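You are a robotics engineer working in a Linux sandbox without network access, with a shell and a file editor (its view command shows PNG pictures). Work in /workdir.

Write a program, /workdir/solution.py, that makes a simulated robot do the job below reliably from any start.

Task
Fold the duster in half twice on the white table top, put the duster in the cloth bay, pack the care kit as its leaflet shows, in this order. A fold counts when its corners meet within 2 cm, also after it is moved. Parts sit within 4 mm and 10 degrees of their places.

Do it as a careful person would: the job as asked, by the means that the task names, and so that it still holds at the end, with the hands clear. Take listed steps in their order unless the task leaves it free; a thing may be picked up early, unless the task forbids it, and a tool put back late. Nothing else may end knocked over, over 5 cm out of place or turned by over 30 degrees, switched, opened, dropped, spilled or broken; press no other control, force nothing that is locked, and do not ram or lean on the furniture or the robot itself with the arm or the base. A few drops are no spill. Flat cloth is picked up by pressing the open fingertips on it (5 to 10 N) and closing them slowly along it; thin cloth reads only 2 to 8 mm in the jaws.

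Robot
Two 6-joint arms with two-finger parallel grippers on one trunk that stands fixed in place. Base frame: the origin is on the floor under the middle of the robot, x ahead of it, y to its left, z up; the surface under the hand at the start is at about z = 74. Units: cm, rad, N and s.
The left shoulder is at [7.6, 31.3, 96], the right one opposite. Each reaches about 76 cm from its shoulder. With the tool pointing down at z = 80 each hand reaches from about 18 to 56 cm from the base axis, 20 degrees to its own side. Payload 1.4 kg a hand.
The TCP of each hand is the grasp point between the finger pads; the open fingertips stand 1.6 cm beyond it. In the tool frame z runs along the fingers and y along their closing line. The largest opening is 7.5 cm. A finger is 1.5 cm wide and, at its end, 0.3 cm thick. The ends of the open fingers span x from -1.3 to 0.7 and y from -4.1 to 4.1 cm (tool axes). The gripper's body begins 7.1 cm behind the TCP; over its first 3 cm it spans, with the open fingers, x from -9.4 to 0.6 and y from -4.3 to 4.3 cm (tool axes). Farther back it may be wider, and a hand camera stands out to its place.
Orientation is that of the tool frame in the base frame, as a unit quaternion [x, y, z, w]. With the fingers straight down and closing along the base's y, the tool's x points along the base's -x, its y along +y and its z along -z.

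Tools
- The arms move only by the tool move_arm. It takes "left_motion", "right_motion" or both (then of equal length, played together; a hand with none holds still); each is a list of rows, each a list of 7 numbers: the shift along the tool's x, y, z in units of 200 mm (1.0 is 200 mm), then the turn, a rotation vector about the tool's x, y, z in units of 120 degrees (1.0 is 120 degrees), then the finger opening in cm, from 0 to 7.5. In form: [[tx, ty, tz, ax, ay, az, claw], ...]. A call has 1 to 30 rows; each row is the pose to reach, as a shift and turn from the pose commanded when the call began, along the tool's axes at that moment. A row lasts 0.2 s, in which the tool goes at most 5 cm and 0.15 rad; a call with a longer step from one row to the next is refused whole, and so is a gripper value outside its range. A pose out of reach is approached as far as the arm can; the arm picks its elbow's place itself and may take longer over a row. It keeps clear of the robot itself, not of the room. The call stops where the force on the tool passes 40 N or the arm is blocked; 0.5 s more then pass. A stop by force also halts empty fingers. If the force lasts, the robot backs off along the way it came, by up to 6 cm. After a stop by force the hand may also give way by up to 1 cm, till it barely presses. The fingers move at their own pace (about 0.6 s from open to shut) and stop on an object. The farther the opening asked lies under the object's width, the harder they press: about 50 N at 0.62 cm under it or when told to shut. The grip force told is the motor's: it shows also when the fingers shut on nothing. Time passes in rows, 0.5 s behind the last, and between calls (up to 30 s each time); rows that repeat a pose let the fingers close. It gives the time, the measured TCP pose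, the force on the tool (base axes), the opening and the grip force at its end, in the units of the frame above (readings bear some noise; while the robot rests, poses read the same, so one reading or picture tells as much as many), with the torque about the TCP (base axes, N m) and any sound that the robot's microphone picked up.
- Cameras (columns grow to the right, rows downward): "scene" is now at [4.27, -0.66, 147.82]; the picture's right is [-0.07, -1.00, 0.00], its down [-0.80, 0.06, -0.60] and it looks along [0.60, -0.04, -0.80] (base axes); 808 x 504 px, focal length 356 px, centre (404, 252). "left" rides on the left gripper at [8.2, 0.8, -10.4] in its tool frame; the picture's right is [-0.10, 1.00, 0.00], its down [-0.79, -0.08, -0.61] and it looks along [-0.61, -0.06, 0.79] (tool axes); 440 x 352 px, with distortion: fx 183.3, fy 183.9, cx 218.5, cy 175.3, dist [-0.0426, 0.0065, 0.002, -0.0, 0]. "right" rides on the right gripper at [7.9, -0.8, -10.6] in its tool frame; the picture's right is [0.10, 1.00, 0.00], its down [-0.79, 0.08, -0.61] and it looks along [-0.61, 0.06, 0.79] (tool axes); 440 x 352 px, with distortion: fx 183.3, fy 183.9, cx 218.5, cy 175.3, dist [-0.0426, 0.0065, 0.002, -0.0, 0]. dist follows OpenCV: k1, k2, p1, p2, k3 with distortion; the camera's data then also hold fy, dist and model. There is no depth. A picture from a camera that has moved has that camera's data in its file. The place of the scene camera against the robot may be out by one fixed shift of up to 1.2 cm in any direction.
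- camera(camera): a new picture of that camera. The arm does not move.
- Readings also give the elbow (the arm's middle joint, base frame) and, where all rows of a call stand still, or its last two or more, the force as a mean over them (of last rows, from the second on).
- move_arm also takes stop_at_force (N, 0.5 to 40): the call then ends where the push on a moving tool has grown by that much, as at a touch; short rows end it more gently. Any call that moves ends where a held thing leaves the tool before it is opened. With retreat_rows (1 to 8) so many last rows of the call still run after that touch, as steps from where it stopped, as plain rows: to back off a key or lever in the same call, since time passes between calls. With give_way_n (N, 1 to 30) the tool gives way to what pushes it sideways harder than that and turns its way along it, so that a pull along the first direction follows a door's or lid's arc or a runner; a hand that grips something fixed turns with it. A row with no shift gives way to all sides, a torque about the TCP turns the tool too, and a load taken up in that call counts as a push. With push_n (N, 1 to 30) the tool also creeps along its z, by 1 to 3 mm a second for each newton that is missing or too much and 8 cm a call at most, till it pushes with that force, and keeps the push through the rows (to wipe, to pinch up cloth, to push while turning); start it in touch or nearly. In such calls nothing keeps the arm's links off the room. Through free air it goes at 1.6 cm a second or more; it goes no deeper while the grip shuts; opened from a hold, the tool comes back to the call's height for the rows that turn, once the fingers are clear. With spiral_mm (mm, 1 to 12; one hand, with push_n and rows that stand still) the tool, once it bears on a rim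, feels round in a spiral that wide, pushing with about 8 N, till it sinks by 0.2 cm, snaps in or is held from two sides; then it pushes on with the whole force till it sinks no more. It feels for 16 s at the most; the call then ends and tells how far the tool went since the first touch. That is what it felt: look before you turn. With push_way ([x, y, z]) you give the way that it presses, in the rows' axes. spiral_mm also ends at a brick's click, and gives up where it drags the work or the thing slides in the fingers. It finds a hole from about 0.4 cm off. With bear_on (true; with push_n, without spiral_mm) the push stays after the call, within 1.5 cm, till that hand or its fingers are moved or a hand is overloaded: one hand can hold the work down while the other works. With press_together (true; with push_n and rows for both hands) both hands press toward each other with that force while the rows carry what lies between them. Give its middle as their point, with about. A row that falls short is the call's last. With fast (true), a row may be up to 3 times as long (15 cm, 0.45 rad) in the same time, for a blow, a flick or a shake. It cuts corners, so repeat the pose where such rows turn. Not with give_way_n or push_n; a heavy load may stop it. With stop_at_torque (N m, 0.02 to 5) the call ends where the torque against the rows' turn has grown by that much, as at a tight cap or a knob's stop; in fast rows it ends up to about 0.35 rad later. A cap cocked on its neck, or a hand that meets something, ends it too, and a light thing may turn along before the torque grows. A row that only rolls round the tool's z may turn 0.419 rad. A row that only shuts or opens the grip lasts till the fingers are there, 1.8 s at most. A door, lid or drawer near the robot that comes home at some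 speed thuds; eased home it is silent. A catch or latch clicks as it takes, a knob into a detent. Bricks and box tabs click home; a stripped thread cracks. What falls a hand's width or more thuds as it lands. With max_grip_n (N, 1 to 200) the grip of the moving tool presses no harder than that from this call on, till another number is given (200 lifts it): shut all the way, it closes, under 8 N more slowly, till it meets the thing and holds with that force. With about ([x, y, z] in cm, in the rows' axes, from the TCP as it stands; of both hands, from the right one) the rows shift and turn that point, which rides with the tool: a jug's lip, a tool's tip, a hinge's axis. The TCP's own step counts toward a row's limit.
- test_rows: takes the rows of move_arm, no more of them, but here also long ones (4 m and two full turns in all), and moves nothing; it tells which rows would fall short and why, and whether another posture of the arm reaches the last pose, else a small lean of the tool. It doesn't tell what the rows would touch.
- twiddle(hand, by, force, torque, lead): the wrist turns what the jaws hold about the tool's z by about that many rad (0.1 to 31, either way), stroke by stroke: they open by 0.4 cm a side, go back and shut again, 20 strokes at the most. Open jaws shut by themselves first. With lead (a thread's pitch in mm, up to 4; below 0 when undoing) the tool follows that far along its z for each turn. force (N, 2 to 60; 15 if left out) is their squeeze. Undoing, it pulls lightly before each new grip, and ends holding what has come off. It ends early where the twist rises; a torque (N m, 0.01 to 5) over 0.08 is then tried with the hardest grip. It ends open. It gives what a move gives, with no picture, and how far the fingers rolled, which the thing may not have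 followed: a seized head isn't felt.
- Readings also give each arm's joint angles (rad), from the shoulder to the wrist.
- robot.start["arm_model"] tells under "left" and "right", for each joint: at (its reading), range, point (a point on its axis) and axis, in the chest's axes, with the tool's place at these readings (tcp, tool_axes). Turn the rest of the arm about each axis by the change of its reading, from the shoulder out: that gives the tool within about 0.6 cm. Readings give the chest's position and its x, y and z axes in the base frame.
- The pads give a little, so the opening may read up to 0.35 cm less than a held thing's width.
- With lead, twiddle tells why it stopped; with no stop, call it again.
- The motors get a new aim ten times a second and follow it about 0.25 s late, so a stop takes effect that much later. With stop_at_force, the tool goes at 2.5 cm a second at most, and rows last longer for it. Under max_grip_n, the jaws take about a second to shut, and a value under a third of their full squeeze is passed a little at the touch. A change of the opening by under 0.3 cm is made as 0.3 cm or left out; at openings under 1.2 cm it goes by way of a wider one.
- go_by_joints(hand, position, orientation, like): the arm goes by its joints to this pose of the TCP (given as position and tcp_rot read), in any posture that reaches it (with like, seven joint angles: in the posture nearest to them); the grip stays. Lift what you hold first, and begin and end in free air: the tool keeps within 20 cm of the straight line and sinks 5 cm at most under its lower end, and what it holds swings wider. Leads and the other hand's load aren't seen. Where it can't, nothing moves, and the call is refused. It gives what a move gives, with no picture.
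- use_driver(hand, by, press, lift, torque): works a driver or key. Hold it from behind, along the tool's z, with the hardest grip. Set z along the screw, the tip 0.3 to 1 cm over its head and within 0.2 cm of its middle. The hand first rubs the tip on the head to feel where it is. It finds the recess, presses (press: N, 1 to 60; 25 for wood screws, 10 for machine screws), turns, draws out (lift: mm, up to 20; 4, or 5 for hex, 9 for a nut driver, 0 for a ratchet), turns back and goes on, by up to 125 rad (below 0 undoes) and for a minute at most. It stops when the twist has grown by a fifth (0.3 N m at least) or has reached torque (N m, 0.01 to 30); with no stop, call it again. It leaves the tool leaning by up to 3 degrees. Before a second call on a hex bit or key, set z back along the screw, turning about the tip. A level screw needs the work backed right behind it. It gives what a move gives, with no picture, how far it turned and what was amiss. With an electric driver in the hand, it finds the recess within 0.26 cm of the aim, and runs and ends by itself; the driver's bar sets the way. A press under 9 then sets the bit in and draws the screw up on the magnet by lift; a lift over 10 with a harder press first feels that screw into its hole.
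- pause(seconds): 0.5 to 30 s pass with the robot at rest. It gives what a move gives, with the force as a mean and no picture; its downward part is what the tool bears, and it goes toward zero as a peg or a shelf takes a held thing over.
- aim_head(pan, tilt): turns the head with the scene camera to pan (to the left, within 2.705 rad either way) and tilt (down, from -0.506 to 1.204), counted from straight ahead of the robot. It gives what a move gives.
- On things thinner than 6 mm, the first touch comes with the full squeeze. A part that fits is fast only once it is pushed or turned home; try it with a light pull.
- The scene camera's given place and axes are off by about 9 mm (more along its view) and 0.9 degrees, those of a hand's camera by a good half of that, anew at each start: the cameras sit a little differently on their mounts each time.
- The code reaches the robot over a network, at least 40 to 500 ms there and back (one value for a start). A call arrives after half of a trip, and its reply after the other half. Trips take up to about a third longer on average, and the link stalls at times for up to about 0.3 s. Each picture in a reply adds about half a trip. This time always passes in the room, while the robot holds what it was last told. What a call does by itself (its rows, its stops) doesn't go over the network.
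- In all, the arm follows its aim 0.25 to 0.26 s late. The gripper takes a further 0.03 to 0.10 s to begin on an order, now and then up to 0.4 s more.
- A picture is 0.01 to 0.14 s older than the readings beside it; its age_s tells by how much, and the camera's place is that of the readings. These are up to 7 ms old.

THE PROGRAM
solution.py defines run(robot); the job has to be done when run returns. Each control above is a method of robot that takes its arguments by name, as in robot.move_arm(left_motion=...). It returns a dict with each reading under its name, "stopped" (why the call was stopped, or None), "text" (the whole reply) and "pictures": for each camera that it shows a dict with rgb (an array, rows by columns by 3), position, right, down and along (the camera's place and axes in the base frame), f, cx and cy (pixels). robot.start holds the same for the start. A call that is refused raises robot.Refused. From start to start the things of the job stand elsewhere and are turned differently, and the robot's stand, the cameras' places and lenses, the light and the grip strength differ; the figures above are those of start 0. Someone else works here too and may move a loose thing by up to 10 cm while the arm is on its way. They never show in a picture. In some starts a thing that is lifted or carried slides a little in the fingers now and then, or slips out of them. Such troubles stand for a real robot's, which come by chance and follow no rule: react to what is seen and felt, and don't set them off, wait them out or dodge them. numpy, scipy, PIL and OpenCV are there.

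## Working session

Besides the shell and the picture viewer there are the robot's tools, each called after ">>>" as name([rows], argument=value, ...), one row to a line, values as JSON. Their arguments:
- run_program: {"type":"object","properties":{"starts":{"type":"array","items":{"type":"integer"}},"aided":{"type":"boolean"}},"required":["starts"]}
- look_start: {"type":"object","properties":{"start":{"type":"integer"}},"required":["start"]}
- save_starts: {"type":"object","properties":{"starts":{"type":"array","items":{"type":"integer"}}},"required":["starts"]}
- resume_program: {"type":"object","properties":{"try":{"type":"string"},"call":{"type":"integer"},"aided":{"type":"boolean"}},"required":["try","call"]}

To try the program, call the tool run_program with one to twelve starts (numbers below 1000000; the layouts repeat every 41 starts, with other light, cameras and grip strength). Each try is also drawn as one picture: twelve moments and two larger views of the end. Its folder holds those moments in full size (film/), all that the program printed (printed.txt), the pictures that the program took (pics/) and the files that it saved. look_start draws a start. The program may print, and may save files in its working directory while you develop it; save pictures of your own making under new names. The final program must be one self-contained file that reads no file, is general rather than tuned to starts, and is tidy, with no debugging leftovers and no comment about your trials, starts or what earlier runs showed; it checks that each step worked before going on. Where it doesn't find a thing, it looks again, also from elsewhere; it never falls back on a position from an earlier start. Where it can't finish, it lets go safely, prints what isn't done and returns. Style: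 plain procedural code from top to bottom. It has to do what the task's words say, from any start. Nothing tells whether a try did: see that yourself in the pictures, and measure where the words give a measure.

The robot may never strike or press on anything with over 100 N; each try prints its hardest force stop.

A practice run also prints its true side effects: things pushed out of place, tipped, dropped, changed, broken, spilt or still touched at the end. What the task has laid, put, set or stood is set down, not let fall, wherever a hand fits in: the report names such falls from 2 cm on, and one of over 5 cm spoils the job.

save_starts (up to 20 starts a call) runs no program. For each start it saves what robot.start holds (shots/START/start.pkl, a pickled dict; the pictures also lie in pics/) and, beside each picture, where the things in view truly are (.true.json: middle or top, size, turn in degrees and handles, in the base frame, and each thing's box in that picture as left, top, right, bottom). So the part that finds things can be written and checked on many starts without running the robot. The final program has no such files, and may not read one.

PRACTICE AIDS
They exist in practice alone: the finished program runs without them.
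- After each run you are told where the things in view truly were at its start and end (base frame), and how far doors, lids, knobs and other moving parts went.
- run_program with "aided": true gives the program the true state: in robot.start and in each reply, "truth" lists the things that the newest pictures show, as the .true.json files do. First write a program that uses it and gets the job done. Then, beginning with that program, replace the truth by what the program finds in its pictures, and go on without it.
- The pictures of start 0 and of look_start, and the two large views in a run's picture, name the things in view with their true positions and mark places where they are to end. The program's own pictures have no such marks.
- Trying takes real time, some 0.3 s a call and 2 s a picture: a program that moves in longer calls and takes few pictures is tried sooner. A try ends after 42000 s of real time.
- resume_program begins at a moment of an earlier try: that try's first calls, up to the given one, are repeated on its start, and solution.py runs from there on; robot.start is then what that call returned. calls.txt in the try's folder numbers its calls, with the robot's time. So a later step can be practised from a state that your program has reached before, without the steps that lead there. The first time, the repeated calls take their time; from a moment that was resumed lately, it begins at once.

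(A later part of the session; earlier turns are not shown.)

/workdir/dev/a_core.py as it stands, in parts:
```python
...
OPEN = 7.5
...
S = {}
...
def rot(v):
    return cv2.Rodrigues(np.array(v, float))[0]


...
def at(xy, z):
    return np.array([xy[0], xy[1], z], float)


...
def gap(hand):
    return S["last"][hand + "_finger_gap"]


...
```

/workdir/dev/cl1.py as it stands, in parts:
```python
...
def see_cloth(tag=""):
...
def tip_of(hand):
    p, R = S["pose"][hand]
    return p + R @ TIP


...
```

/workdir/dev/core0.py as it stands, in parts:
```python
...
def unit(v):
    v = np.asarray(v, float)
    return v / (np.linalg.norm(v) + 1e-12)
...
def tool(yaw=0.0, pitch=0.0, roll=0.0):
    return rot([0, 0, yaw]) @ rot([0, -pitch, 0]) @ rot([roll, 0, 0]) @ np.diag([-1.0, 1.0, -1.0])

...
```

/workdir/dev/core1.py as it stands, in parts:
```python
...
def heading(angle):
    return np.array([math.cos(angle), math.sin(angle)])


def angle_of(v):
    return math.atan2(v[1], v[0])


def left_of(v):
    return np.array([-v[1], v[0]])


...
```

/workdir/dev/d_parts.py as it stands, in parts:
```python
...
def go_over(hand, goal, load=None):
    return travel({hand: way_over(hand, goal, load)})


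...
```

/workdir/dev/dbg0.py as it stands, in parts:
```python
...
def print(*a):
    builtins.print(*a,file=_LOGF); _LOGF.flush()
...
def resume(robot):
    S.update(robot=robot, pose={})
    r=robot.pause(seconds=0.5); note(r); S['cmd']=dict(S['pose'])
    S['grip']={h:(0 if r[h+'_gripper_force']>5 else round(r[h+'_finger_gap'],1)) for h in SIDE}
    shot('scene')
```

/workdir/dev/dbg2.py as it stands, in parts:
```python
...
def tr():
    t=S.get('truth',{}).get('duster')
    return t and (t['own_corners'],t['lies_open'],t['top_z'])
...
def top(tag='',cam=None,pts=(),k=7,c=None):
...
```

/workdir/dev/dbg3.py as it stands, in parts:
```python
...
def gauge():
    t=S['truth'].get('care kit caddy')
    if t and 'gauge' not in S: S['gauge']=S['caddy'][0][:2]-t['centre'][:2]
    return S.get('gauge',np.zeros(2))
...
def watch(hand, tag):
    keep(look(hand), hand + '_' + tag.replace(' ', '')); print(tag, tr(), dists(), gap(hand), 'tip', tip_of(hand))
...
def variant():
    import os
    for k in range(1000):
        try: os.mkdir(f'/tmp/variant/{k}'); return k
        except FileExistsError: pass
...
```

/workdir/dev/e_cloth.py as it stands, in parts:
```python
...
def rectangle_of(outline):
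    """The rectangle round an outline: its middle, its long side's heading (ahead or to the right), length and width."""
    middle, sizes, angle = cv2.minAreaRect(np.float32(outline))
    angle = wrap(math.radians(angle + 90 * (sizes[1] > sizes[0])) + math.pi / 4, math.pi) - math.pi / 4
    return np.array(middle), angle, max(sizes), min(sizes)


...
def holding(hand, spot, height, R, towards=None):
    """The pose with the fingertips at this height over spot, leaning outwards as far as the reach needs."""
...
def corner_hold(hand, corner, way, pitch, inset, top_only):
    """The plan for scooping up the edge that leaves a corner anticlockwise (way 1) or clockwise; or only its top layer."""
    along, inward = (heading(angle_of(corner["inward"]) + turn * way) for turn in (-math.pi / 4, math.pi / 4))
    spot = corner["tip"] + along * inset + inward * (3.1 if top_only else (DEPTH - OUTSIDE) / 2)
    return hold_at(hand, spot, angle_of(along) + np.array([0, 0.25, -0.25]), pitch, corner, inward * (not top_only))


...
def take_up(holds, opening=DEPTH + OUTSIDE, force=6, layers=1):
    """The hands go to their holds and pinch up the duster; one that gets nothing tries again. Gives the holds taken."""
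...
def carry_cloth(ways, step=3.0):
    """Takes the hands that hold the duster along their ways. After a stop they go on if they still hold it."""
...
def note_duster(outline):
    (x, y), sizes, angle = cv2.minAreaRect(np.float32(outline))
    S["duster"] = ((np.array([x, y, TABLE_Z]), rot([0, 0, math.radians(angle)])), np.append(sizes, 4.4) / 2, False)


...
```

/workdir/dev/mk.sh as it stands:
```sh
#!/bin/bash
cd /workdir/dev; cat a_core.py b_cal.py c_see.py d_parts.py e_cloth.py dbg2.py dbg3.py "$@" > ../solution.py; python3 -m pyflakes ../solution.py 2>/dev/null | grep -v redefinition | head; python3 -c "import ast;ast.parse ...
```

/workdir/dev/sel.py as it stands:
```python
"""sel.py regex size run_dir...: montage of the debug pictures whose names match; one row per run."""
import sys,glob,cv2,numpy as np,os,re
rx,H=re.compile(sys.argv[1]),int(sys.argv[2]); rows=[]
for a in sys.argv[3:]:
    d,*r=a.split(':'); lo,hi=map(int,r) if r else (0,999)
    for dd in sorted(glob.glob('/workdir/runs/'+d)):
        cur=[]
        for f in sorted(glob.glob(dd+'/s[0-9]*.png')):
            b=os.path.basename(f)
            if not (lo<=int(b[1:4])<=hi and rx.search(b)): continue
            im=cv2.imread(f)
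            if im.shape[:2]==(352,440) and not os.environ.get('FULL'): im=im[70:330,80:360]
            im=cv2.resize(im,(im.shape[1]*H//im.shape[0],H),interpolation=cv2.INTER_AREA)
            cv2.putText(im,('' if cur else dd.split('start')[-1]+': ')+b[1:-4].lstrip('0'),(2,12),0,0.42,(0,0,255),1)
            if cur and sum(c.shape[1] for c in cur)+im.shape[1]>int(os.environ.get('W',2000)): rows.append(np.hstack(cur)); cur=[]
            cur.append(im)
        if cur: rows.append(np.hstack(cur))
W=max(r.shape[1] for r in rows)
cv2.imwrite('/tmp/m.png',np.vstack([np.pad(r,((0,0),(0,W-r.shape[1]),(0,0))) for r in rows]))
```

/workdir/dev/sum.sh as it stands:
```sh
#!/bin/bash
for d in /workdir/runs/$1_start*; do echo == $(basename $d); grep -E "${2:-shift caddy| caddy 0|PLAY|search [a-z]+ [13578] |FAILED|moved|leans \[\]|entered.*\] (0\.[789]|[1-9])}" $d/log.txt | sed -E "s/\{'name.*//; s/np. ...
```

View /tmp/m.png

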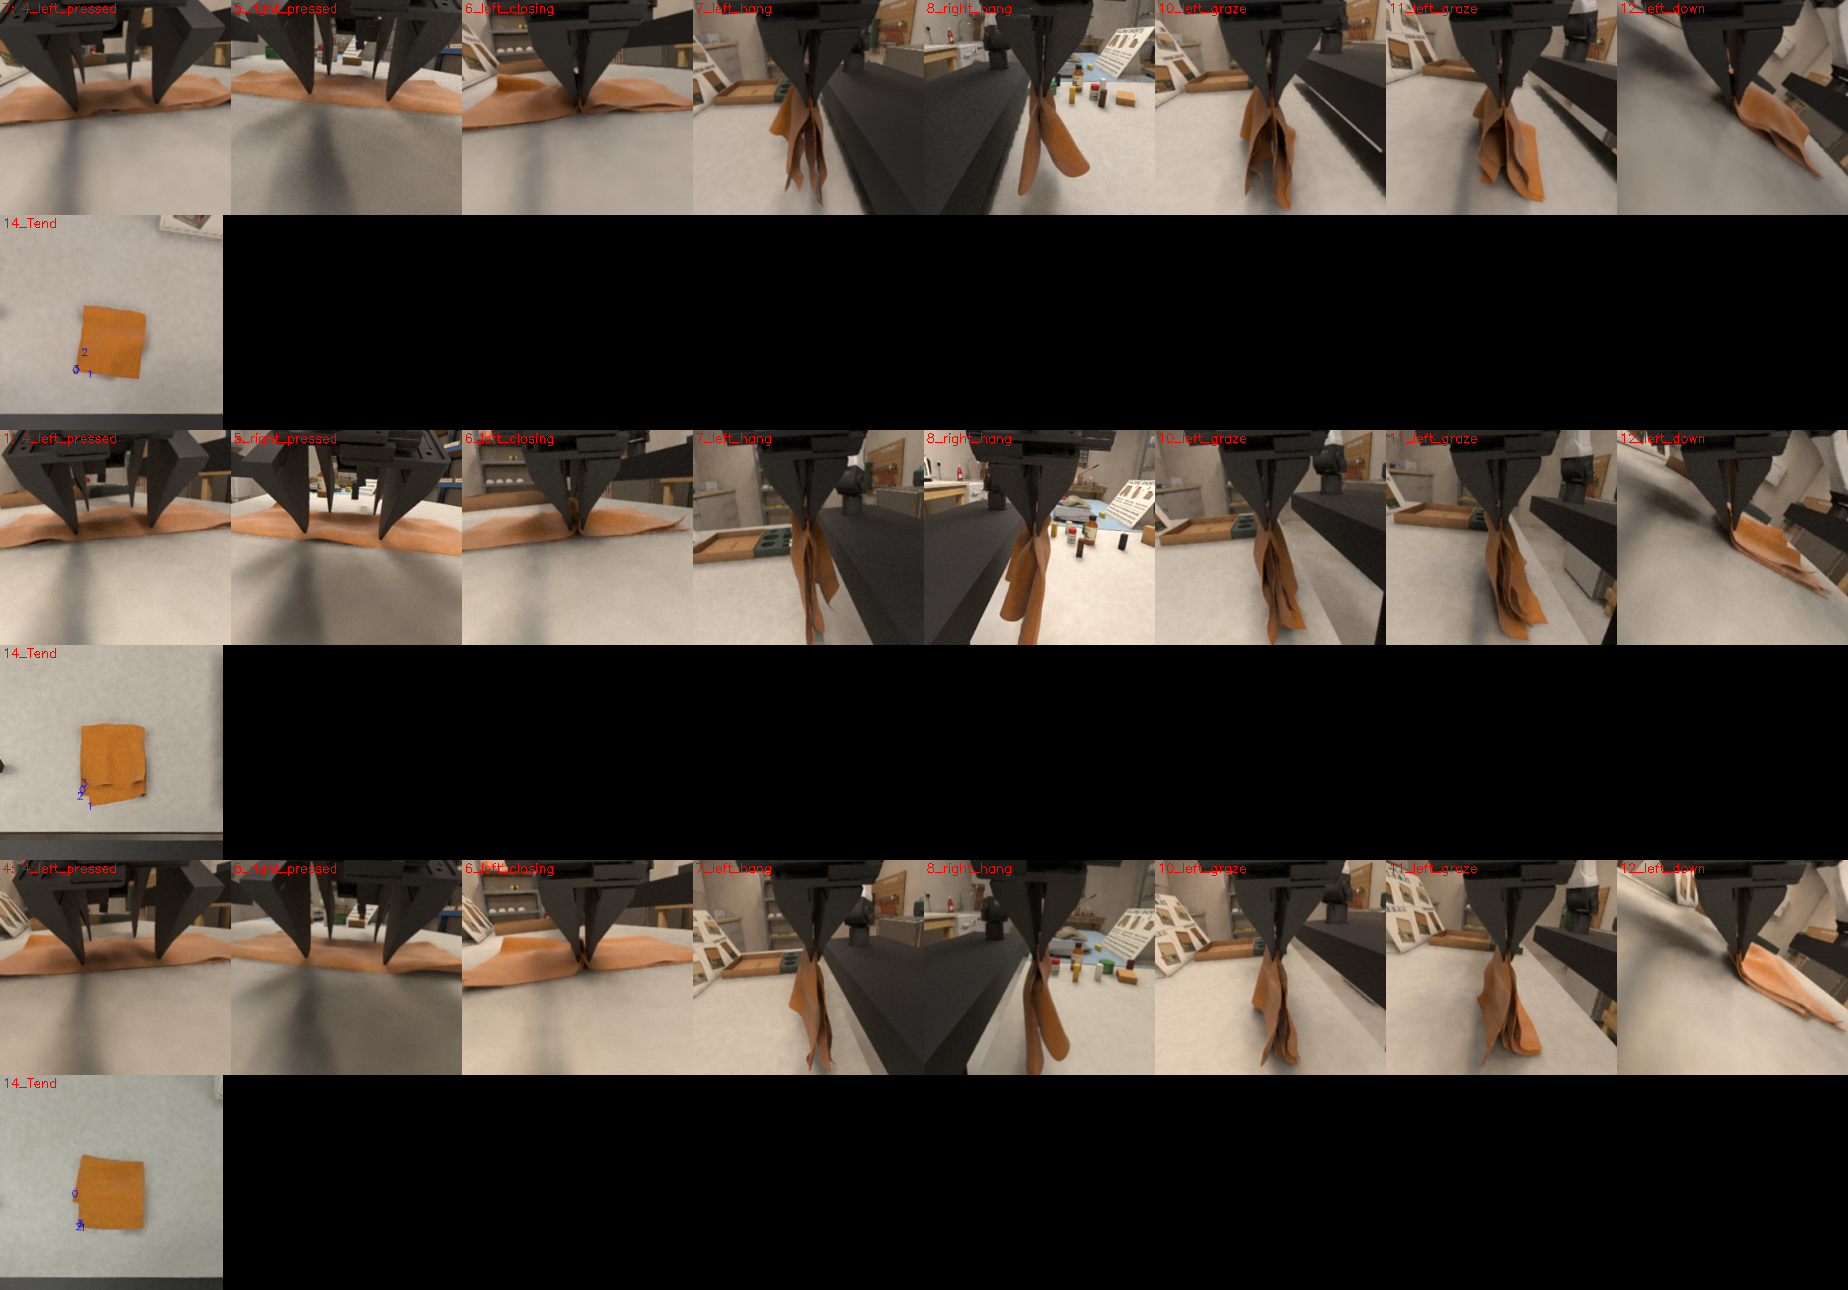

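```bash
cd /workdir/runs; grep -H -E "STRIP|SCOOP|RELEASED|PACKET |^ *[0-9.]+ BAY" 07[6-9]*/log.txt 08[0-2]*/log.txt | sed -E 's/\(\[\[.*//; s/\/log.txt//' | awk '{k=$1; $1=""; if(k!=p) printf "\n%s", k; p=k; $2=""; printf " |%s", $0}' | sed 's/| *STRIP/\n    STRIP/g' | cut -c1-260; ls /workdir/sim; grep -n "def hand_points" -A22 ../dev/d_parts.py
```

```text
076_start13: 
    STRIP (0.8 0.5 1.4) (-28.8 0.3 0.1) (-29.1 -2.6 0.1) max 30.1
076_start14: 
    STRIP (0.2 0.4 1.6) (-28.0 0.4 0.1) (-28.2 -3.2 0.1) max 28.6 |  RELEASED (0.9 0.3 0.2) (-5.5 -1.6 0.7) (-7.2 -12.2 2.6) max 15.1
076_start18: 
    STRIP (-0.9 0.4 0.5) (-29.9 0.6 0.3) (-29.0 0.6 0.1) max 29.9 |  RELEASED (-1.0 0.6 0.1) (0.6 -0.1 1.7) (-12.0 -11.6 2.0) max 17.1 |  PACKET (-0.9 0.6 0.1) (1.2 -0.1 1.3) (-11.3 -11.9 1.6) max 17.1
076_start9: 
    STRIP (-0.4 4.0 0.1) (-29.4 2.2 1.2) (-28.8 0.8 0.1) max 29.5 |  RELEASED (-0.2 3.9 0.1) (-0.3 4.1 2.3) (-1.3 3.2 2.3) max 4.7
077_start0: 
    STRIP (0.1 0.3 0.1) (-29.2 0.3 0.6) (-29.1 -0.5 0.1) max 29.3 |  RELEASED (-0.1 0.2 0.1) (0.4 -1.1 0.6) (-0.9 -1.8 1.4) max 2.5 |  PACKET (-0.0 0.2 0.1) (0.6 -1.0 0.6) (-0.8 -1.8 1.5) max 2.6 |  BAY (0.0 0.0 0.5) (0.2 -1.8 1.0) (-1.2 -2.7 1.4) max 3.1
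077_start10:1100.7 |  (0.7 -6.4 0.1) (-27.3 -1.1 0.1) (-29.1 -1.1 0.1) max 30.3
077_start10:1154.1 |  (-0.1 -0.7 0.1) (-5.8 -7.6 1.8) (0.2 3.9 2.0) max 13.0
077_start11: 
    STRIP (0.4 1.5 0.1) (-28.3 1.9 0.5) (-29.0 0.7 0.1) max 29.5
077_start19: 
    STRIP (1.2 3.2 0.1) (-27.5 2.8 1.5) (-27.5 2.8 0.1) max 28.8
077_start24: 
    STRIP (-0.3 0.7 0.1) (-29.0 0.3 0.4) (-29.2 0.4 0.1) max 29.2 |  RELEASED (0.0 0.6 0.1) (-0.7 -0.1 1.0) (-2.7 -2.3 1.7) max 4.3 |  PACKET (0.6 0.1 0.1) (-0.3 0.6 1.0) (-1.7 2.0 1.9) max 3.5 |  BAY (-0.3 -0.4 0.5) (-1.6 -0.8 0.8) (-2.8 -0.2 2.0) max 3.2
077_start26: 
    STRIP (1.4 -3.8 0.1) (-26.9 -0.7 0.8) (-28.7 -1.3 0.1) max 30.2
077_start3: 
    STRIP (-1.6 1.0 0.1) (-29.9 0.7 0.3) (-27.8 -1.4 0.1) max 30.0 |  RELEASED (-1.0 0.8 0.1) (1.6 -1.8 0.5) (-9.2 -9.6 0.3) max 13.3
077_start5: 
    STRIP (-1.4 0.6 0.2) (-30.3 0.9 0.1) (-27.5 -1.8 0.1) max 30.3 
    STRIP (-1.4 0.6 0.2) (-30.3 1.0 0.1) (-27.5 -1.8 0.1) max 30.3 
    STRIP (-1.4 0.6 0.2) (-30.3 0.9 0.1) (-27.5 -1.9 0.1) max 30.3 
    STRIP (-1.4 0.6 0.2) (-30.3 0.9 0.1) (-27.5 -1.9 0.1) max 30.3 
    STRIP (-1.4 0.6 0.2) (-30.3 0.9 0.1) (-27.5 -1.9 0.1) max 30.3 
    STRIP (-1.4 0.6 0.2) (-30.3 0.9 0.1) (-27.5 -1.8 0.1) max 30.3 
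    STRIP (-1.4 0.7 0.2) (-30.2 1.1 0.1) (-27.5 -1.7 0.1) max 30.3 
    STRIP (-1.4 0.7 0.2) (-30.3 1.0 0.1) (-27.5 -1.7 0.1) max 30.3 
    STRIP (-1.4 0.7 0.2) (-30.3 1.0 0.1) (-27.5 -1.7 0.1) max 30.3 
    STRIP (-1.4 0.7 0.2) (-30.3 1.0 0.1) (-27.5 -1.7 0.1) max 30.3 
    STRIP (-1.4 0.6 0.2) (-30.3 0.9 0.1) (-27.5 -1.9 0.1) max 30.3 
    STRIP (-1.4 0.6 0.2) (-30.3 0.9 0.1) (-27.5 -1.9 0.1) max 30.3 
    STRIP (-1.4 0.7 0.2) (-30.2 1.1 0.1) (-27.5 -1.7 0.1) max 30.3 
    STRIP (-1.4 0.7 0.2) (-30.3 1.0 0.1) (-27.5 -1.7 0.1) max 30.3 
    STRIP (-1.4 0.6 0.2) (-30.3 0.9 0.1) (-27.5 -1.8 0.1) max 30.3 
    STRIP (-1.4 0.6 0.2) (-30.3 0.9 0.1) (-27.5 -1.9 0.1) max 30.3 
    STRIP (-1.4 0.6 0.2) (-30.3 0.9 0.1) (-27.5 -1.9 0.1) max 30.3
077_start5:1026.7 |  (-1.4 0.7 0.2) (-30.2 1.0 0.1) (-27.5 -1.7 0.1) max 30.3
077_start5:1061.5 |  (-1.4 0.6 0.2) (-30.3 0.9 0.1) (-27.5 -1.9 0.1) max 30.3
077_start5:1096.5 |  (-1.4 0.7 0.2) (-30.3 1.0 0.1) (-27.5 -1.7 0.1) max 30.3
077_start5:1131.4 |  (-1.4 0.7 0.2) (-30.3 1.0 0.1) (-27.5 -1.7 0.1) max 30.3
077_start5:1166.2 |  (-1.4 0.7 0.2) (-30.3 1.0 0.1) (-27.5 -1.7 0.1) max 30.3
077_start5:1201.0 |  (-1.4 0.6 0.2) (-30.3 0.9 0.1) (-27.5 -1.9 0.1) max 30.3
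077_start8: 
    STRIP (-1.1 0.6 0.1) (-29.6 -3.8 0.3) (-28.7 0.9 0.2) max 29.8 |  RELEASED (-0.8 0.4 0.2) (-2.4 -8.3 0.2) (0.7 -0.1 0.4) max 8.8
080_start0: 
    STRIP -0.05716288858578711 (-0.3 -0.5 1.3) (-2.7 2.1 1.1) |  RELEASED (-3.8 -2.1 0.4) (-3.3 0.1 2.9) (-16.6 -7.7 2.0) max 18.3 |  PACKET (-3.2 -2.9 0.3) (-3.4 -1.0 2.8) (-14.2 -11.5 2.0) max 18.3 |  BAY (-3.5 -3.0 0.7) (-1.6 -1.8 1.8) (-2.4 -1.0 1.8) max 4
080_start11: 
    STRIP -0.044302217365685514 (-0.6 0.7 1.0) (-0.5 1.2 1.6) |  RELEASED (-0.4 0.1 0.1) (1.4 -0.5 1.4) (-0.8 -0.8 0.7) max 2.3 |  PACKET (-0.3 0.2 0.1) (1.2 -0.8 1.4) (-0.9 -0.6 0.7) max 2.3 |  BAY (0.1 0.0 1.5) (1.5 -1.2 2.3) (-0.1 -0.9 1.7) max 2.1
080_start24: 
    STRIP -0.07970188668140121 (-0.8 -1.2 0.6) (0.3 0.6 0.1) |  RELEASED (-0.4 0.5 0.1) (-0.3 -1.0 1.1) (-2.6 -0.6 1.7) max 3.1 |  PACKET (-0.5 0.4 0.1) (-0.0 -1.0 1.1) (-2.5 -1.1 1.7) max 3.1 |  BAY (-0.2 0.1 1.3) (-0.3 -2.0 1.6) (-3.2 -1.0 1.9) max 3.4
080_start5: 
    STRIP 0.031429765818950184 (-0.6 -0.7 1.8) (-1.6 0.6 2.1) 
    STRIP 0.03078491881169043 (-0.6 -0.7 1.8) (-1.6 0.6 2.1) |  RELEASED (-0.3 -0.3 1.2) (-2.2 1.5 1.3) (-3.1 0.4 0.9) max 3.2 |  PACKET (-0.3 -0.2 1.2) (-1.9 1.8 1.3) (-3.0 0.8 0.9) max 3.2 |  BAY (0.2 0.0 1.0) (-0.4 1.1 1.1) (-2.4 1.1 1.0) max 2.8
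081_start19: 
    STRIP -0.07948683642337695 (-2.0 -1.7 1.7) (-0.1 -0.3 0.4) |  SCOOP 0.17 0.21 10.10836391981502 |  RELEASED (0.8 0.1 0.7) (-4.7 -3.8 2.7) (-9.6 -10.5 1.2) max 14.9
082_start1: 
    STRIP -0.3356155553134208 (-0.2 -0.4 1.3) (0.4 0.0 0.1) |  SCOOP 0.3 0.33 9.556095902471363 |  RELEASED (-0.1 0.2 0.1) (-0.4 -0.8 0.2) (-3.5 -1.0 2.0) max 4.1 |  PACKET (0.0 0.2 0.1) (-0.0 -0.2 0.3) (-1.6 1.3 0.2) max 2.2 |  BAY (0.1 0.1 0.6) (0.4 -0.2 0.6
082_start15: 
    STRIP -0.3698466295428089 (1.8 -0.2 0.0) (-1.0 -0.9 0.0) |  SCOOP 0.15 0.25 10.92420192397955 |  RELEASED (1.2 -3.5 0.1) (-7.6 -7.2 0.4) (0.3 -4.0 2.1) max 10.5
082_start2: 
    STRIP -0.32815524215178105 (-0.9 -0.3 1.9) (2.2 0.9 0.5) |  SCOOP 0.21 0.22 missed 
    STRIP -0.3198983775081006 (-0.7 -2.7 1.6) (2.3 0.9 0.5) |  SCOOP 0.27 0.28 7.0429376513593756 |  RELEASED (-0.7 2.3 0.5) (-1.1 0.1 0.3) (-3.4 -0.1 3.7) max 5.0 |  PACKET (-0.5 2.4 0.4) (-0.9 0.5 0.2) (-2.6 1.9 2.2) max 3.8 |  BAY (-0.4 2.1 1.4) (-0.4 2.2 2
082_start4: 
    STRIP -0.35283342439300114 (-0.4 -0.5 0.7) (1.1 0.8 0.5) |  SCOOP 0.24 0.16 10.149049769653002 |  RELEASED (-2.1 1.2 0.1) (-0.9 -1.4 1.4) (-2.0 -1.0 0.6) max 3.1 |  PACKET (-1.6 1.8 0.1) (-1.4 -1.1 1.3) (-2.2 -0.2 0.7) max 3.1 |  BAY (-1.3 1.1 0.5) (0.3 -1
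082_start7: 
    STRIP -0.31387444028039546 (0.3 -0.1 0.0) (-0.1 -0.4 0.0) |  SCOOP 0.17 0.23 10.30306808438415 |  RELEASED (0.5 0.1 0.6) (-0.0 -2.0 0.9) (2.3 -2.1 0.1) max 3.1 |  PACKET (0.5 -0.1 0.6) (-0.8 -1.7 0.8) (1.4 -2.2 0.1) max 2.6 |  BAY (0.7 -0.3 1.3) (-1.0 -1.5
MUJOCO_LOG.TXT
back.py
cl.py
f2s.py
heaps.pkl
pol.py
pol2.py
speed.py
x1.py
x2.py
x3.py
x4.py
47:def hand_points(opening):
48-    """Points on the fingers, the gripper's body and its camera, in tool axes."""
49-    body = [[-4.4 + 5 * math.cos(a), 5 * math.sin(a), z] for a in np.arange(10) * math.pi / 5
50-            for z in (-7.1, -10.0, -14.0, -18.0)]
51-    rail = [[x, y, -7.1] for x in (0.6, -2.0, -4.5, -7.0) for y in np.linspace(-7, 7, 7)]
52-    camera = [[8.6 + x, y, -11.4 + z] for x in (-1.7, 1.7) for y in (-2.2, 0, 2.2) for z in (-1.7, 1.7)]
53-    return np.vstack([finger_points(opening, 1), finger_points(opening, -1), body, rail, camera, [[4.0, 0, -11.0]]])
54-
55-
56-def placed(points, pose):
57-    return pose[0] + points @ pose[1].T
58-
59-
60-def table_spots(step, border):
61-    x, y = S["table"]
62-    return grid((max(x - 34 + border, 17), y - 59 + border), (x + 34 - border, y + 59 - border), step)
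63-
64-
65-def is_upright(pose):
66-    return pose[1][2, 2] > 0.95
67-
68-
69-def search_part(name, views, near=None, stands=False):
```

```bash
cd /workdir; cat sim/cl.py | head -120
```

```text
"""Own small cloth model (pinned vertices instead of fingers), cm outside."""
import mujoco, numpy as np, cv2, math, time
from scipy.spatial.transform import Rotation as Ro
mujoco.set_mju_user_warning(lambda s: None)
N=17; L=28.5; H=L/(N-1)
IJ=np.array([(i,j) for i in range(N) for j in range(N)]); MAT=IJ*H-L/2
def tris(i0=0,i1=N-1,j0=0,j1=N-1):
    T=[]
    for i in range(i0,i1):
        for j in range(j0,j1):
            a,b,c,e=i*N+j,(i+1)*N+j,(i+1)*N+j+1,i*N+j+1
            T+=[(a,b,c),(a,c,e)] if not ALT or (i+j)%2==0 else [(a,b,e),(b,c,e)]
    return np.array(T)
ALT=False
CORN=[0,(N-1)*N,N*N-1,N-1]
def build(young=3e4,dt=0.004,mu=0.6,mut=0.4,damp=1.5,imp=0.95,r=0.001):
    m0=0.02/N/N
    bodies=''.join(f'<body name="v{k}" pos="{x/100} {y/100} 0"><joint type="slide" axis="1 0 0"/><joint type="slide" axis="0 1 0"/><joint type="slide" axis="0 0 1"/><inertial pos="0 0 0" mass="{m0}" diaginertia="1e-9 1e-9 1e-9"/></body>' for k,(x,y) in enumerate(MAT))
    def flex(name,T,inner):
        ids,loc=np.unique(T,return_inverse=True)
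        return f'<flex name="{name}" dim="2" radius="{r}" body="{" ".join("v%d"%i for i in ids)}" vertex="{"0 0 0 "*len(ids)}" element="{" ".join(map(str,loc.ravel()))}">{inner}</flex>'
    fl=flex('c',tris(),f'<contact contype="0" conaffinity="0" selfcollide="none" internal="false"/><elasticity young="{young}" poisson="0" thickness="0.001" elastic2d="bend"/>')
    for k,(a,b) in enumerate([(0,0),(0,8),(8,0),(8,8)]):
        fl+=flex(f'p{k}',tris(a,a+8,b,b+8),f'<contact selfcollide="auto" internal="false" condim="3" friction="{mu}" solref="0.01 1" solimp="0.9 0.95 0.001"/>')
    eq=''.join(f'<connect body1="v{k}" anchor="0 0 0" active="false" solref="0.008 1" solimp="0.99 0.99 0.001"/>' for k in range(N*N))
    x=f'''<mujoco><option timestep="{dt}" integrator="Euler" solver="CG" iterations="30" tolerance="1e-7" jacobian="sparse"/><size memory="300M"/>
<worldbody><geom type="plane" size="2 2 .1" friction="{mut}" priority="1" solref="0.01 1"/>{bodies}</worldbody><deformable>{fl}</deformable>
<equality>{eq}<flex flex="c" solref="{2*dt} 1" solimp="{imp} {imp} 0.001"/></equality></mujoco>'''
    m=mujoco.MjModel.from_xml_string(x); m.dof_damping[:]=damp*m0
    return m
def tool(yaw=0,pitch=0,roll=0): return Ro.from_euler('ZYX',[yaw,-pitch,roll]).as_matrix()   # x heading, y closing, z up
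class Sim:
    def __init__(s,**kw): s.m=build(**kw); s.d=mujoco.MjData(s.m); s.h={}; s.set(np.c_[MAT,np.full(N*N,.1)])
    def set(s,X):
        mujoco.mj_resetData(s.m,s.d); s.d.qpos[:]=((X-np.c_[MAT,np.zeros(N*N)])/100).ravel(); s.h={}
    @property
    def X(s): return s.d.qpos.reshape(-1,3)*100+np.c_[MAT,np.zeros(N*N)]
    def apply(s):
        s.d.eq_active[:N*N]=0
        for g in s.h.values():
            s.d.eq_active[g['ids']]=1; s.m.eq_data[g['ids'],3:6]=(g['p']+g['loc']@tool(*g['a']).T)/100
    def wait(s,t):
        s.apply(); mujoco.mj_step(s.m,s.d,max(1,int(round(t/s.m.opt.timestep))))
        if not np.abs(s.d.qvel).max()<30: raise RuntimeError('blown')
    def grip(s,hand,spot,yaw,w=5.4,all_layers=False):
        X=s.X; p=np.array([*spot,0.]); Q=(X-p)@tool(yaw)
        near=(np.abs(Q[:,0])<1.05)&(np.abs(Q[:,1])<w/2+.5)
        if not near.any(): return False
        if not all_layers:
            k=np.nonzero(near)[0]; seed=k[np.argmax(Q[k,2]-0.25*np.abs(Q[k,1]))]
            near&=np.linalg.norm(MAT-MAT[seed],axis=1)<w/2+1.6
        ids=np.nonzero(near)[0]; q=Q[ids]; mid=(q[:,1].max()+q[:,1].min())/2; mid=q[np.argmin(np.abs(q[:,1]-mid)),1]
        u=q[:,1]-mid; half=np.abs(u).max()
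        g=s.h[hand]=dict(ids=ids,p=p,a=np.array([yaw,0.,0.]),loc=q)
        for th in np.linspace(0,1.45,40):
            f=th/1.45; g['loc']=np.c_[q[:,0],mid*(1-f)+u*np.cos(th),q[:,2]*(1-f)+.15*f+(half-np.abs(u))*np.sin(th)]; s.wait(.016)
        return True
    def move(s,ways,v=15.,hook=None):
        """ways: hand -> list of (x,y,z,yaw[,pitch[,roll]])"""
        for goals in zip(*ways.values()):
            G={h:np.r_[g,np.zeros(6-len(g))] for h,g in zip(ways,goals)}; A={h:np.r_[s.h[h]['p'],s.h[h]['a']] for h in ways}
            T=max(max(np.linalg.norm((G[h]-A[h])[:3])/v,np.abs(G[h]-A[h])[3:].max()/(v/12)) for h in ways); n=max(1,int(T/.008))
            for k in range(1,n+1):
                for h in ways: c=A[h]+(G[h]-A[h])*k/n; s.h[h]['p'],s.h[h]['a']=c[:3],c[3:]
                s.wait(.008)
            if hook: hook()
    def drop(s,*hands):
        for h in hands or list(s.h): s.h.pop(h)
        s.wait(.6)
T=tris()
def mask(X,k=4):
    lo=X[:,:2].min(0)-2; P=((X[:,:2]-lo)*k*16).astype(np.int32); im=np.zeros((int(np.ptp(X[:,1])*k)+4*k,int(np.ptp(X[:,0])*k)+4*k),np.uint8)
    for t in P[T]: cv2.fillConvexPoly(im,t,1,8,4)
    return im,lo
def opened(X): return mask(X)[0].sum()/16/(L+.25)**2
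def draw(X,view='top',k=3.5,size=170,tag='',marks=()):
    A={'top':[[0,-1,0],[-1,0,0],[0,0,1]],'front':[[0,-1,0],[0,0,-1],[-1,0,0]],'side':[[1,0,0],[0,0,-1],[0,-1,0]]}[view]
    Q=X@np.array(A,float).T; c=(Q.max(0)+Q.min(0))/2; Q=Q-c; im=np.full((size,size,3),225,np.uint8); P=Q[:,:2]*k+size/2
    n=np.cross(Q[T[:,1]]-Q[T[:,0]],Q[T[:,2]]-Q[T[:,0]]); n/=np.linalg.norm(n,axis=1,keepdims=True)
    for t in np.argsort(Q[T][:,:,2].mean(1)):
        sh=.45+.55*abs(n[t]@[.3,.3,.9]); col=np.array((40,130,235) if n[t,2]<0 else (200,150,70))*sh
        cv2.fillConvexPoly(im,(P[T[t]]*16).astype(np.int32),col.tolist(),8,4)
    for i,c_ in enumerate(CORN): cv2.putText(im,str(i),(int(P[c_,0])-4,int(P[c_,1])+4),0,.4,(0,0,0),1)
    for q in marks:
        u=((np.array([q[0],q[1],q[2] if len(q)>2 else 0.])@np.array(A,float).T-c)[:2]*k+size/2).astype(int); cv2.drawMarker(im,tuple(map(int,u)),(0,140,0),0,7,1)
    cv2.putText(im,tag,(2,11),0,.38,(0,0,200),1); im[-1]=im[:,-1]=0
    return im
def sheet(rows,f='/tmp/m.png'):
    R=[np.hstack(r) for r in rows]; W=max(r.shape[1] for r in R); cv2.imwrite(f,np.vstack([np.pad(r,((0,0),(0,W-r.shape[1]),(0,0))) for r in R]))
```

```bash
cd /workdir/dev
grep -H MARK /workdir/runs/082*/log.txt | grep half; for s in 1 4 7; do grep pause /workdir/runs/082_start$s/calls.txt | tail -n +9 | tr '\n' ';'; echo; grep HALF /workdir/runs/082_start$s/log.txt; done
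cat > n8.py <<'EOF'

def uvz(p):
    O, U = S['frame']
    q = np.atleast_2d(p) - at(O, 74)
    return np.stack([q[:, :2] @ U, q[:, :2] @ left_of(U), q[:, 2]], 1).round(1).tolist()

def state(tag):
    C = np.array(tr()[0])[S['layers']] + at(gauge(), 0)
    print(tag, uvz(C), 'R', uvz(tip_of('right')), 'L', uvz(tip_of('left')), gap('left'), gap('right'))

def set_layers(U):
    C = np.array(tr()[0]); o = np.argsort(C[:, :2] @ U); far, near = list(o[2:]), list(o[:2])
    mate = {f: next((n for n in near if (n - f) % 2), near[0]) for f in far}
    far.sort(key=lambda f: C[f, 2] + C[mate[f], 2])
    S['layers'] = [far[0], far[1], mate[far[1]], mate[far[0]]]

def run(robot):
    v = variant(); print('variant', v)
    resume(robot, '082_start7', 'half34'); S['share'] = 0
    outline = see_cloth('loop'); note_duster(outline)
    middle, angle, length, width = rectangle_of(outline)
    U = heading(angle); V = left_of(U); O = middle - V * width / 2
    S['frame'] = (O, U); set_layers(U); print(O, U); state('START')
    K = {'tip': O - U * length / 2, 'inward': unit(U + V)}
    hold = corner_hold('right', K, -1, 0.15, 1.5, False)
    print(hold)
    hold = take_up({'right': hold}, layers=2)['right']
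    watch('right', 'got'); state('GOT')
    S['grip']['left'] = OPEN
    go_over('left', holding('left', O - U * 21 + V * 7, 6, tool(angle + 0.2, 0.6)))
    for deg in (30, 50, 70, 90, 120, 150):
        a = math.radians(deg)
        R = rot(at(V * 0.65 * max(0, deg - 60) / 120, 0)) @ tool(angle_of(V), 0.2)
        carry_cloth({'right': [holding('right', O - U * 11.5 * math.cos(a) + V * 1.5, 11.5 * math.sin(a), R)] * 2}, 1.5)
        watch('left', 'a%d' % deg); watch('right', 'a%d' % deg); top('a%d' % deg); state('A%d' % deg)
    R = rot(at(V * 0.65, 0)) @ tool(angle_of(V), 0.2)
    carry_cloth({'right': [holding('right', O + U * 11.8 + V * 1.5, 1.3, R)] * 2}, 1.2)
    watch('left', 'down'); watch('right', 'down'); top('down'); state('DOWN')
EOF
./mk.sh n8.py; rm -rf /tmp/variant; mkdir -p /tmp/variant
```

```text
/workdir/runs/082_start1/log.txt: 483.6 MARK half35
/workdir/runs/082_start14/log.txt: 493.7 MARK half35
/workdir/runs/082_start15/log.txt: 419.5 MARK half34
/workdir/runs/082_start2/log.txt: 598.0 MARK half61
/workdir/runs/082_start4/log.txt: 723.9 MARK half51
/workdir/runs/082_start6/log.txt: 439.3 MARK half34
/workdir/runs/082_start7/log.txt: 484.8 MARK half34
212 404.6 s pause;251 483.6 s pause;260 510.5 s pause;304 596.6 s pause;
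 481.6 HALF (0.0 -0.4 1.3) (0.3 0.1 0.1)
286 450.4 s pause;310 502.5 s pause;351 577.6 s pause;378 632.2 s pause;418 723.9 s pause;427 750.0 s pause;468 832.2 s pause;
 722.2 HALF (-0.3 -0.5 0.7) (0.8 0.8 0.6)
382 407.7 s pause;421 484.8 s pause;430 509.3 s pause;472 581.2 s pause;
 483.4 HALF (0.2 -0.3 0.0) (-0.0 -0.3 0.0)
```

>>> resume_program(try="082_start7", call=421, aided=true)

```text
start 7: the program ran to its end; ended at 527 s after 43 calls; force stops 0; side effects: ck cloth is still touched; picture: runs/102_start7/film.png
truly, at the start (base frame, cm): duster middle [38.2, -7.2, 76.0], its own corners [[35.4, -12.6, 74.1], [43.7, -16.1, 74.1], [33.9, -11.5, 77.5], [33.6, 4.1, 74.1]], 21% lying open; white table top top [46.0, -7.0, 74.0], turned -90.0 degrees; cloth bay top [39.5, -39.5, 74.4], turned -90.0 degrees; worktop oil bottle middle [22.2, 23.3, 79.6], turned 63.0 degrees; green beeswax tin middle [23.9, 35.4, 76.3], turned 66.0 degrees; touch up pot middle [40.4, 30.3, 76.9], turned -177.0 degrees; cork block middle [49.1, 24.3, 77.7], turned 154.0 degrees; brown filler stick middle [41.5, 24.4, 77.0], turned 149.0 degrees; white filler stick middle [53.2, 8.3, 77.0], turned -5.0 degrees; black filler stick middle [36.1, 15.5, 77.0], turned 90.0 degrees; yellow filler stick middle [22.9, 12.4, 77.0], turned -117.0 degrees; care kit caddy middle [33.1, -39.5, 75.7], turned -90.0 degrees; care kit leaflet middle [66.0, -35.8, 87.3], turned -98.0 degrees
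truly, at the end (base frame, cm): duster middle [38.1, -14.1, 74.7], its own corners [[42.8, -12.2, 74.5], [43.9, -19.7, 74.4], [43.9, -19.2, 74.4], [42.4, -12.9, 75.0]], 24% lying open; white table top top [46.0, -7.0, 74.0], turned -90.0 degrees; worktop oil bottle middle [35.8, 39.2, 79.6], turned 126.0 degrees; green beeswax tin middle [23.9, 35.4, 76.3], turned 66.0 degrees; touch up pot middle [40.4, 30.3, 76.9], turned -177.0 degrees; cork block middle [51.1, 28.6, 75.3], turned 156.0 degrees; brown filler stick middle [41.5, 24.4, 77.0], turned 149.0 degrees; white filler stick middle [45.7, 37.2, 77.0], turned -79.0 degrees; black filler stick middle [27.8, 45.4, 77.0], turned 126.0 degrees; yellow filler stick middle [31.9, 27.1, 77.0], turned -95.0 degrees; care kit caddy middle [36.4, -47.1, 75.7], turned -93.0 degrees; care kit leaflet middle [66.0, -35.8, 87.3], turned -98.0 degrees
```

```bash
cd /workdir/runs; r=$(ls | tail -1); echo $r; grep -E "^ *[0-9.]+ +[A-Z]{1,}[0-9]* |pinch" $r/log.txt; cat $r/printed.txt | tail -5; cd ../dev; W=1950 python3 sel.py '_a[0-9]|Ta[0-9]|down' 200 $r
```

```text
102_start7
 484.8 START [[14.0, 14.4, 0.8], [14.3, 14.4, 0.8], [-14.9, 14.6, 0.5], [-14.6, 14.8, 0.5]] R [[45.0, -9.2, 24.2]] L [[-59.7, -7.7, 24.4]] 7.46 7.49
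 506.7    pinch right [32.34  6.29] down [-0.35 -0.73  0.19] got [0.24 0.61 0.13] gap 0.3 47.6 (0, array([12.9,  1.1]))
 506.7 GOT [[12.1, 12.5, 0.7], [12.5, 12.5, 0.8], [-16.7, 14.3, 0.4], [-16.4, 13.9, 0.4]] R [[-14.0, 1.7, 1.9]] L [[-59.8, -7.7, 24.4]] 7.46 0.3
 511.7    PLAY None ['left hand out of reach, approached as far as the arm can: row 21 (row 21: the arm would meet the other arm; short by 0.6 cm and 0.035 rad)']
 513.3 A30 [[12.1, 12.5, 0.7], [12.5, 12.5, 0.8], [-15.0, 9.6, 0.1], [-14.4, 9.4, 0.4]] R [[-10.3, 1.4, 6.0]] L [[-27.8, 5.1, 13.8]] 7.46 0.3
 515.2 A50 [[12.1, 12.5, 0.7], [12.5, 12.5, 0.8], [-11.8, 6.3, 1.6], [-11.7, 6.4, 2.5]] R [[-7.7, 1.6, 9.0]] L [[-27.8, 5.1, 13.8]] 7.46 0.3
 517.1 A70 [[12.1, 12.5, 0.7], [12.5, 12.5, 0.8], [-8.3, 4.5, 3.9], [-8.6, 4.9, 4.8]] R [[-4.2, 1.6, 11.0]] L [[-27.8, 5.1, 13.9]] 7.46 0.3
 519.0 A90 [[12.1, 12.5, 0.7], [12.5, 12.5, 0.8], [-3.6, 3.8, 4.6], [-4.6, 4.1, 5.8]] R [[-0.2, 1.3, 11.7]] L [[-27.8, 5.1, 13.9]] 7.46 0.3
 521.4 A120 [[12.1, 12.5, 0.7], [12.5, 12.5, 0.7], [1.4, 5.5, 3.1], [0.8, 6.0, 4.2]] R [[5.6, 1.5, 10.1]] L [[-27.8, 5.1, 13.9]] 7.46 0.3
 523.7 A150 [[12.1, 12.5, 0.6], [12.5, 12.6, 0.7], [3.5, 7.2, 0.6], [3.9, 7.4, 1.3]] R [[9.6, 1.7, 6.1]] L [[-27.8, 5.1, 13.9]] 7.46 0.3
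 526.0 DOWN [[12.1, 12.6, 0.4], [12.6, 12.6, 0.4], [5.1, 11.6, 0.5], [5.8, 11.2, 1.0]] R [[11.4, 1.9, 1.7]] L [[-27.8, 5.1, 13.9]] 7.46 0.3
```

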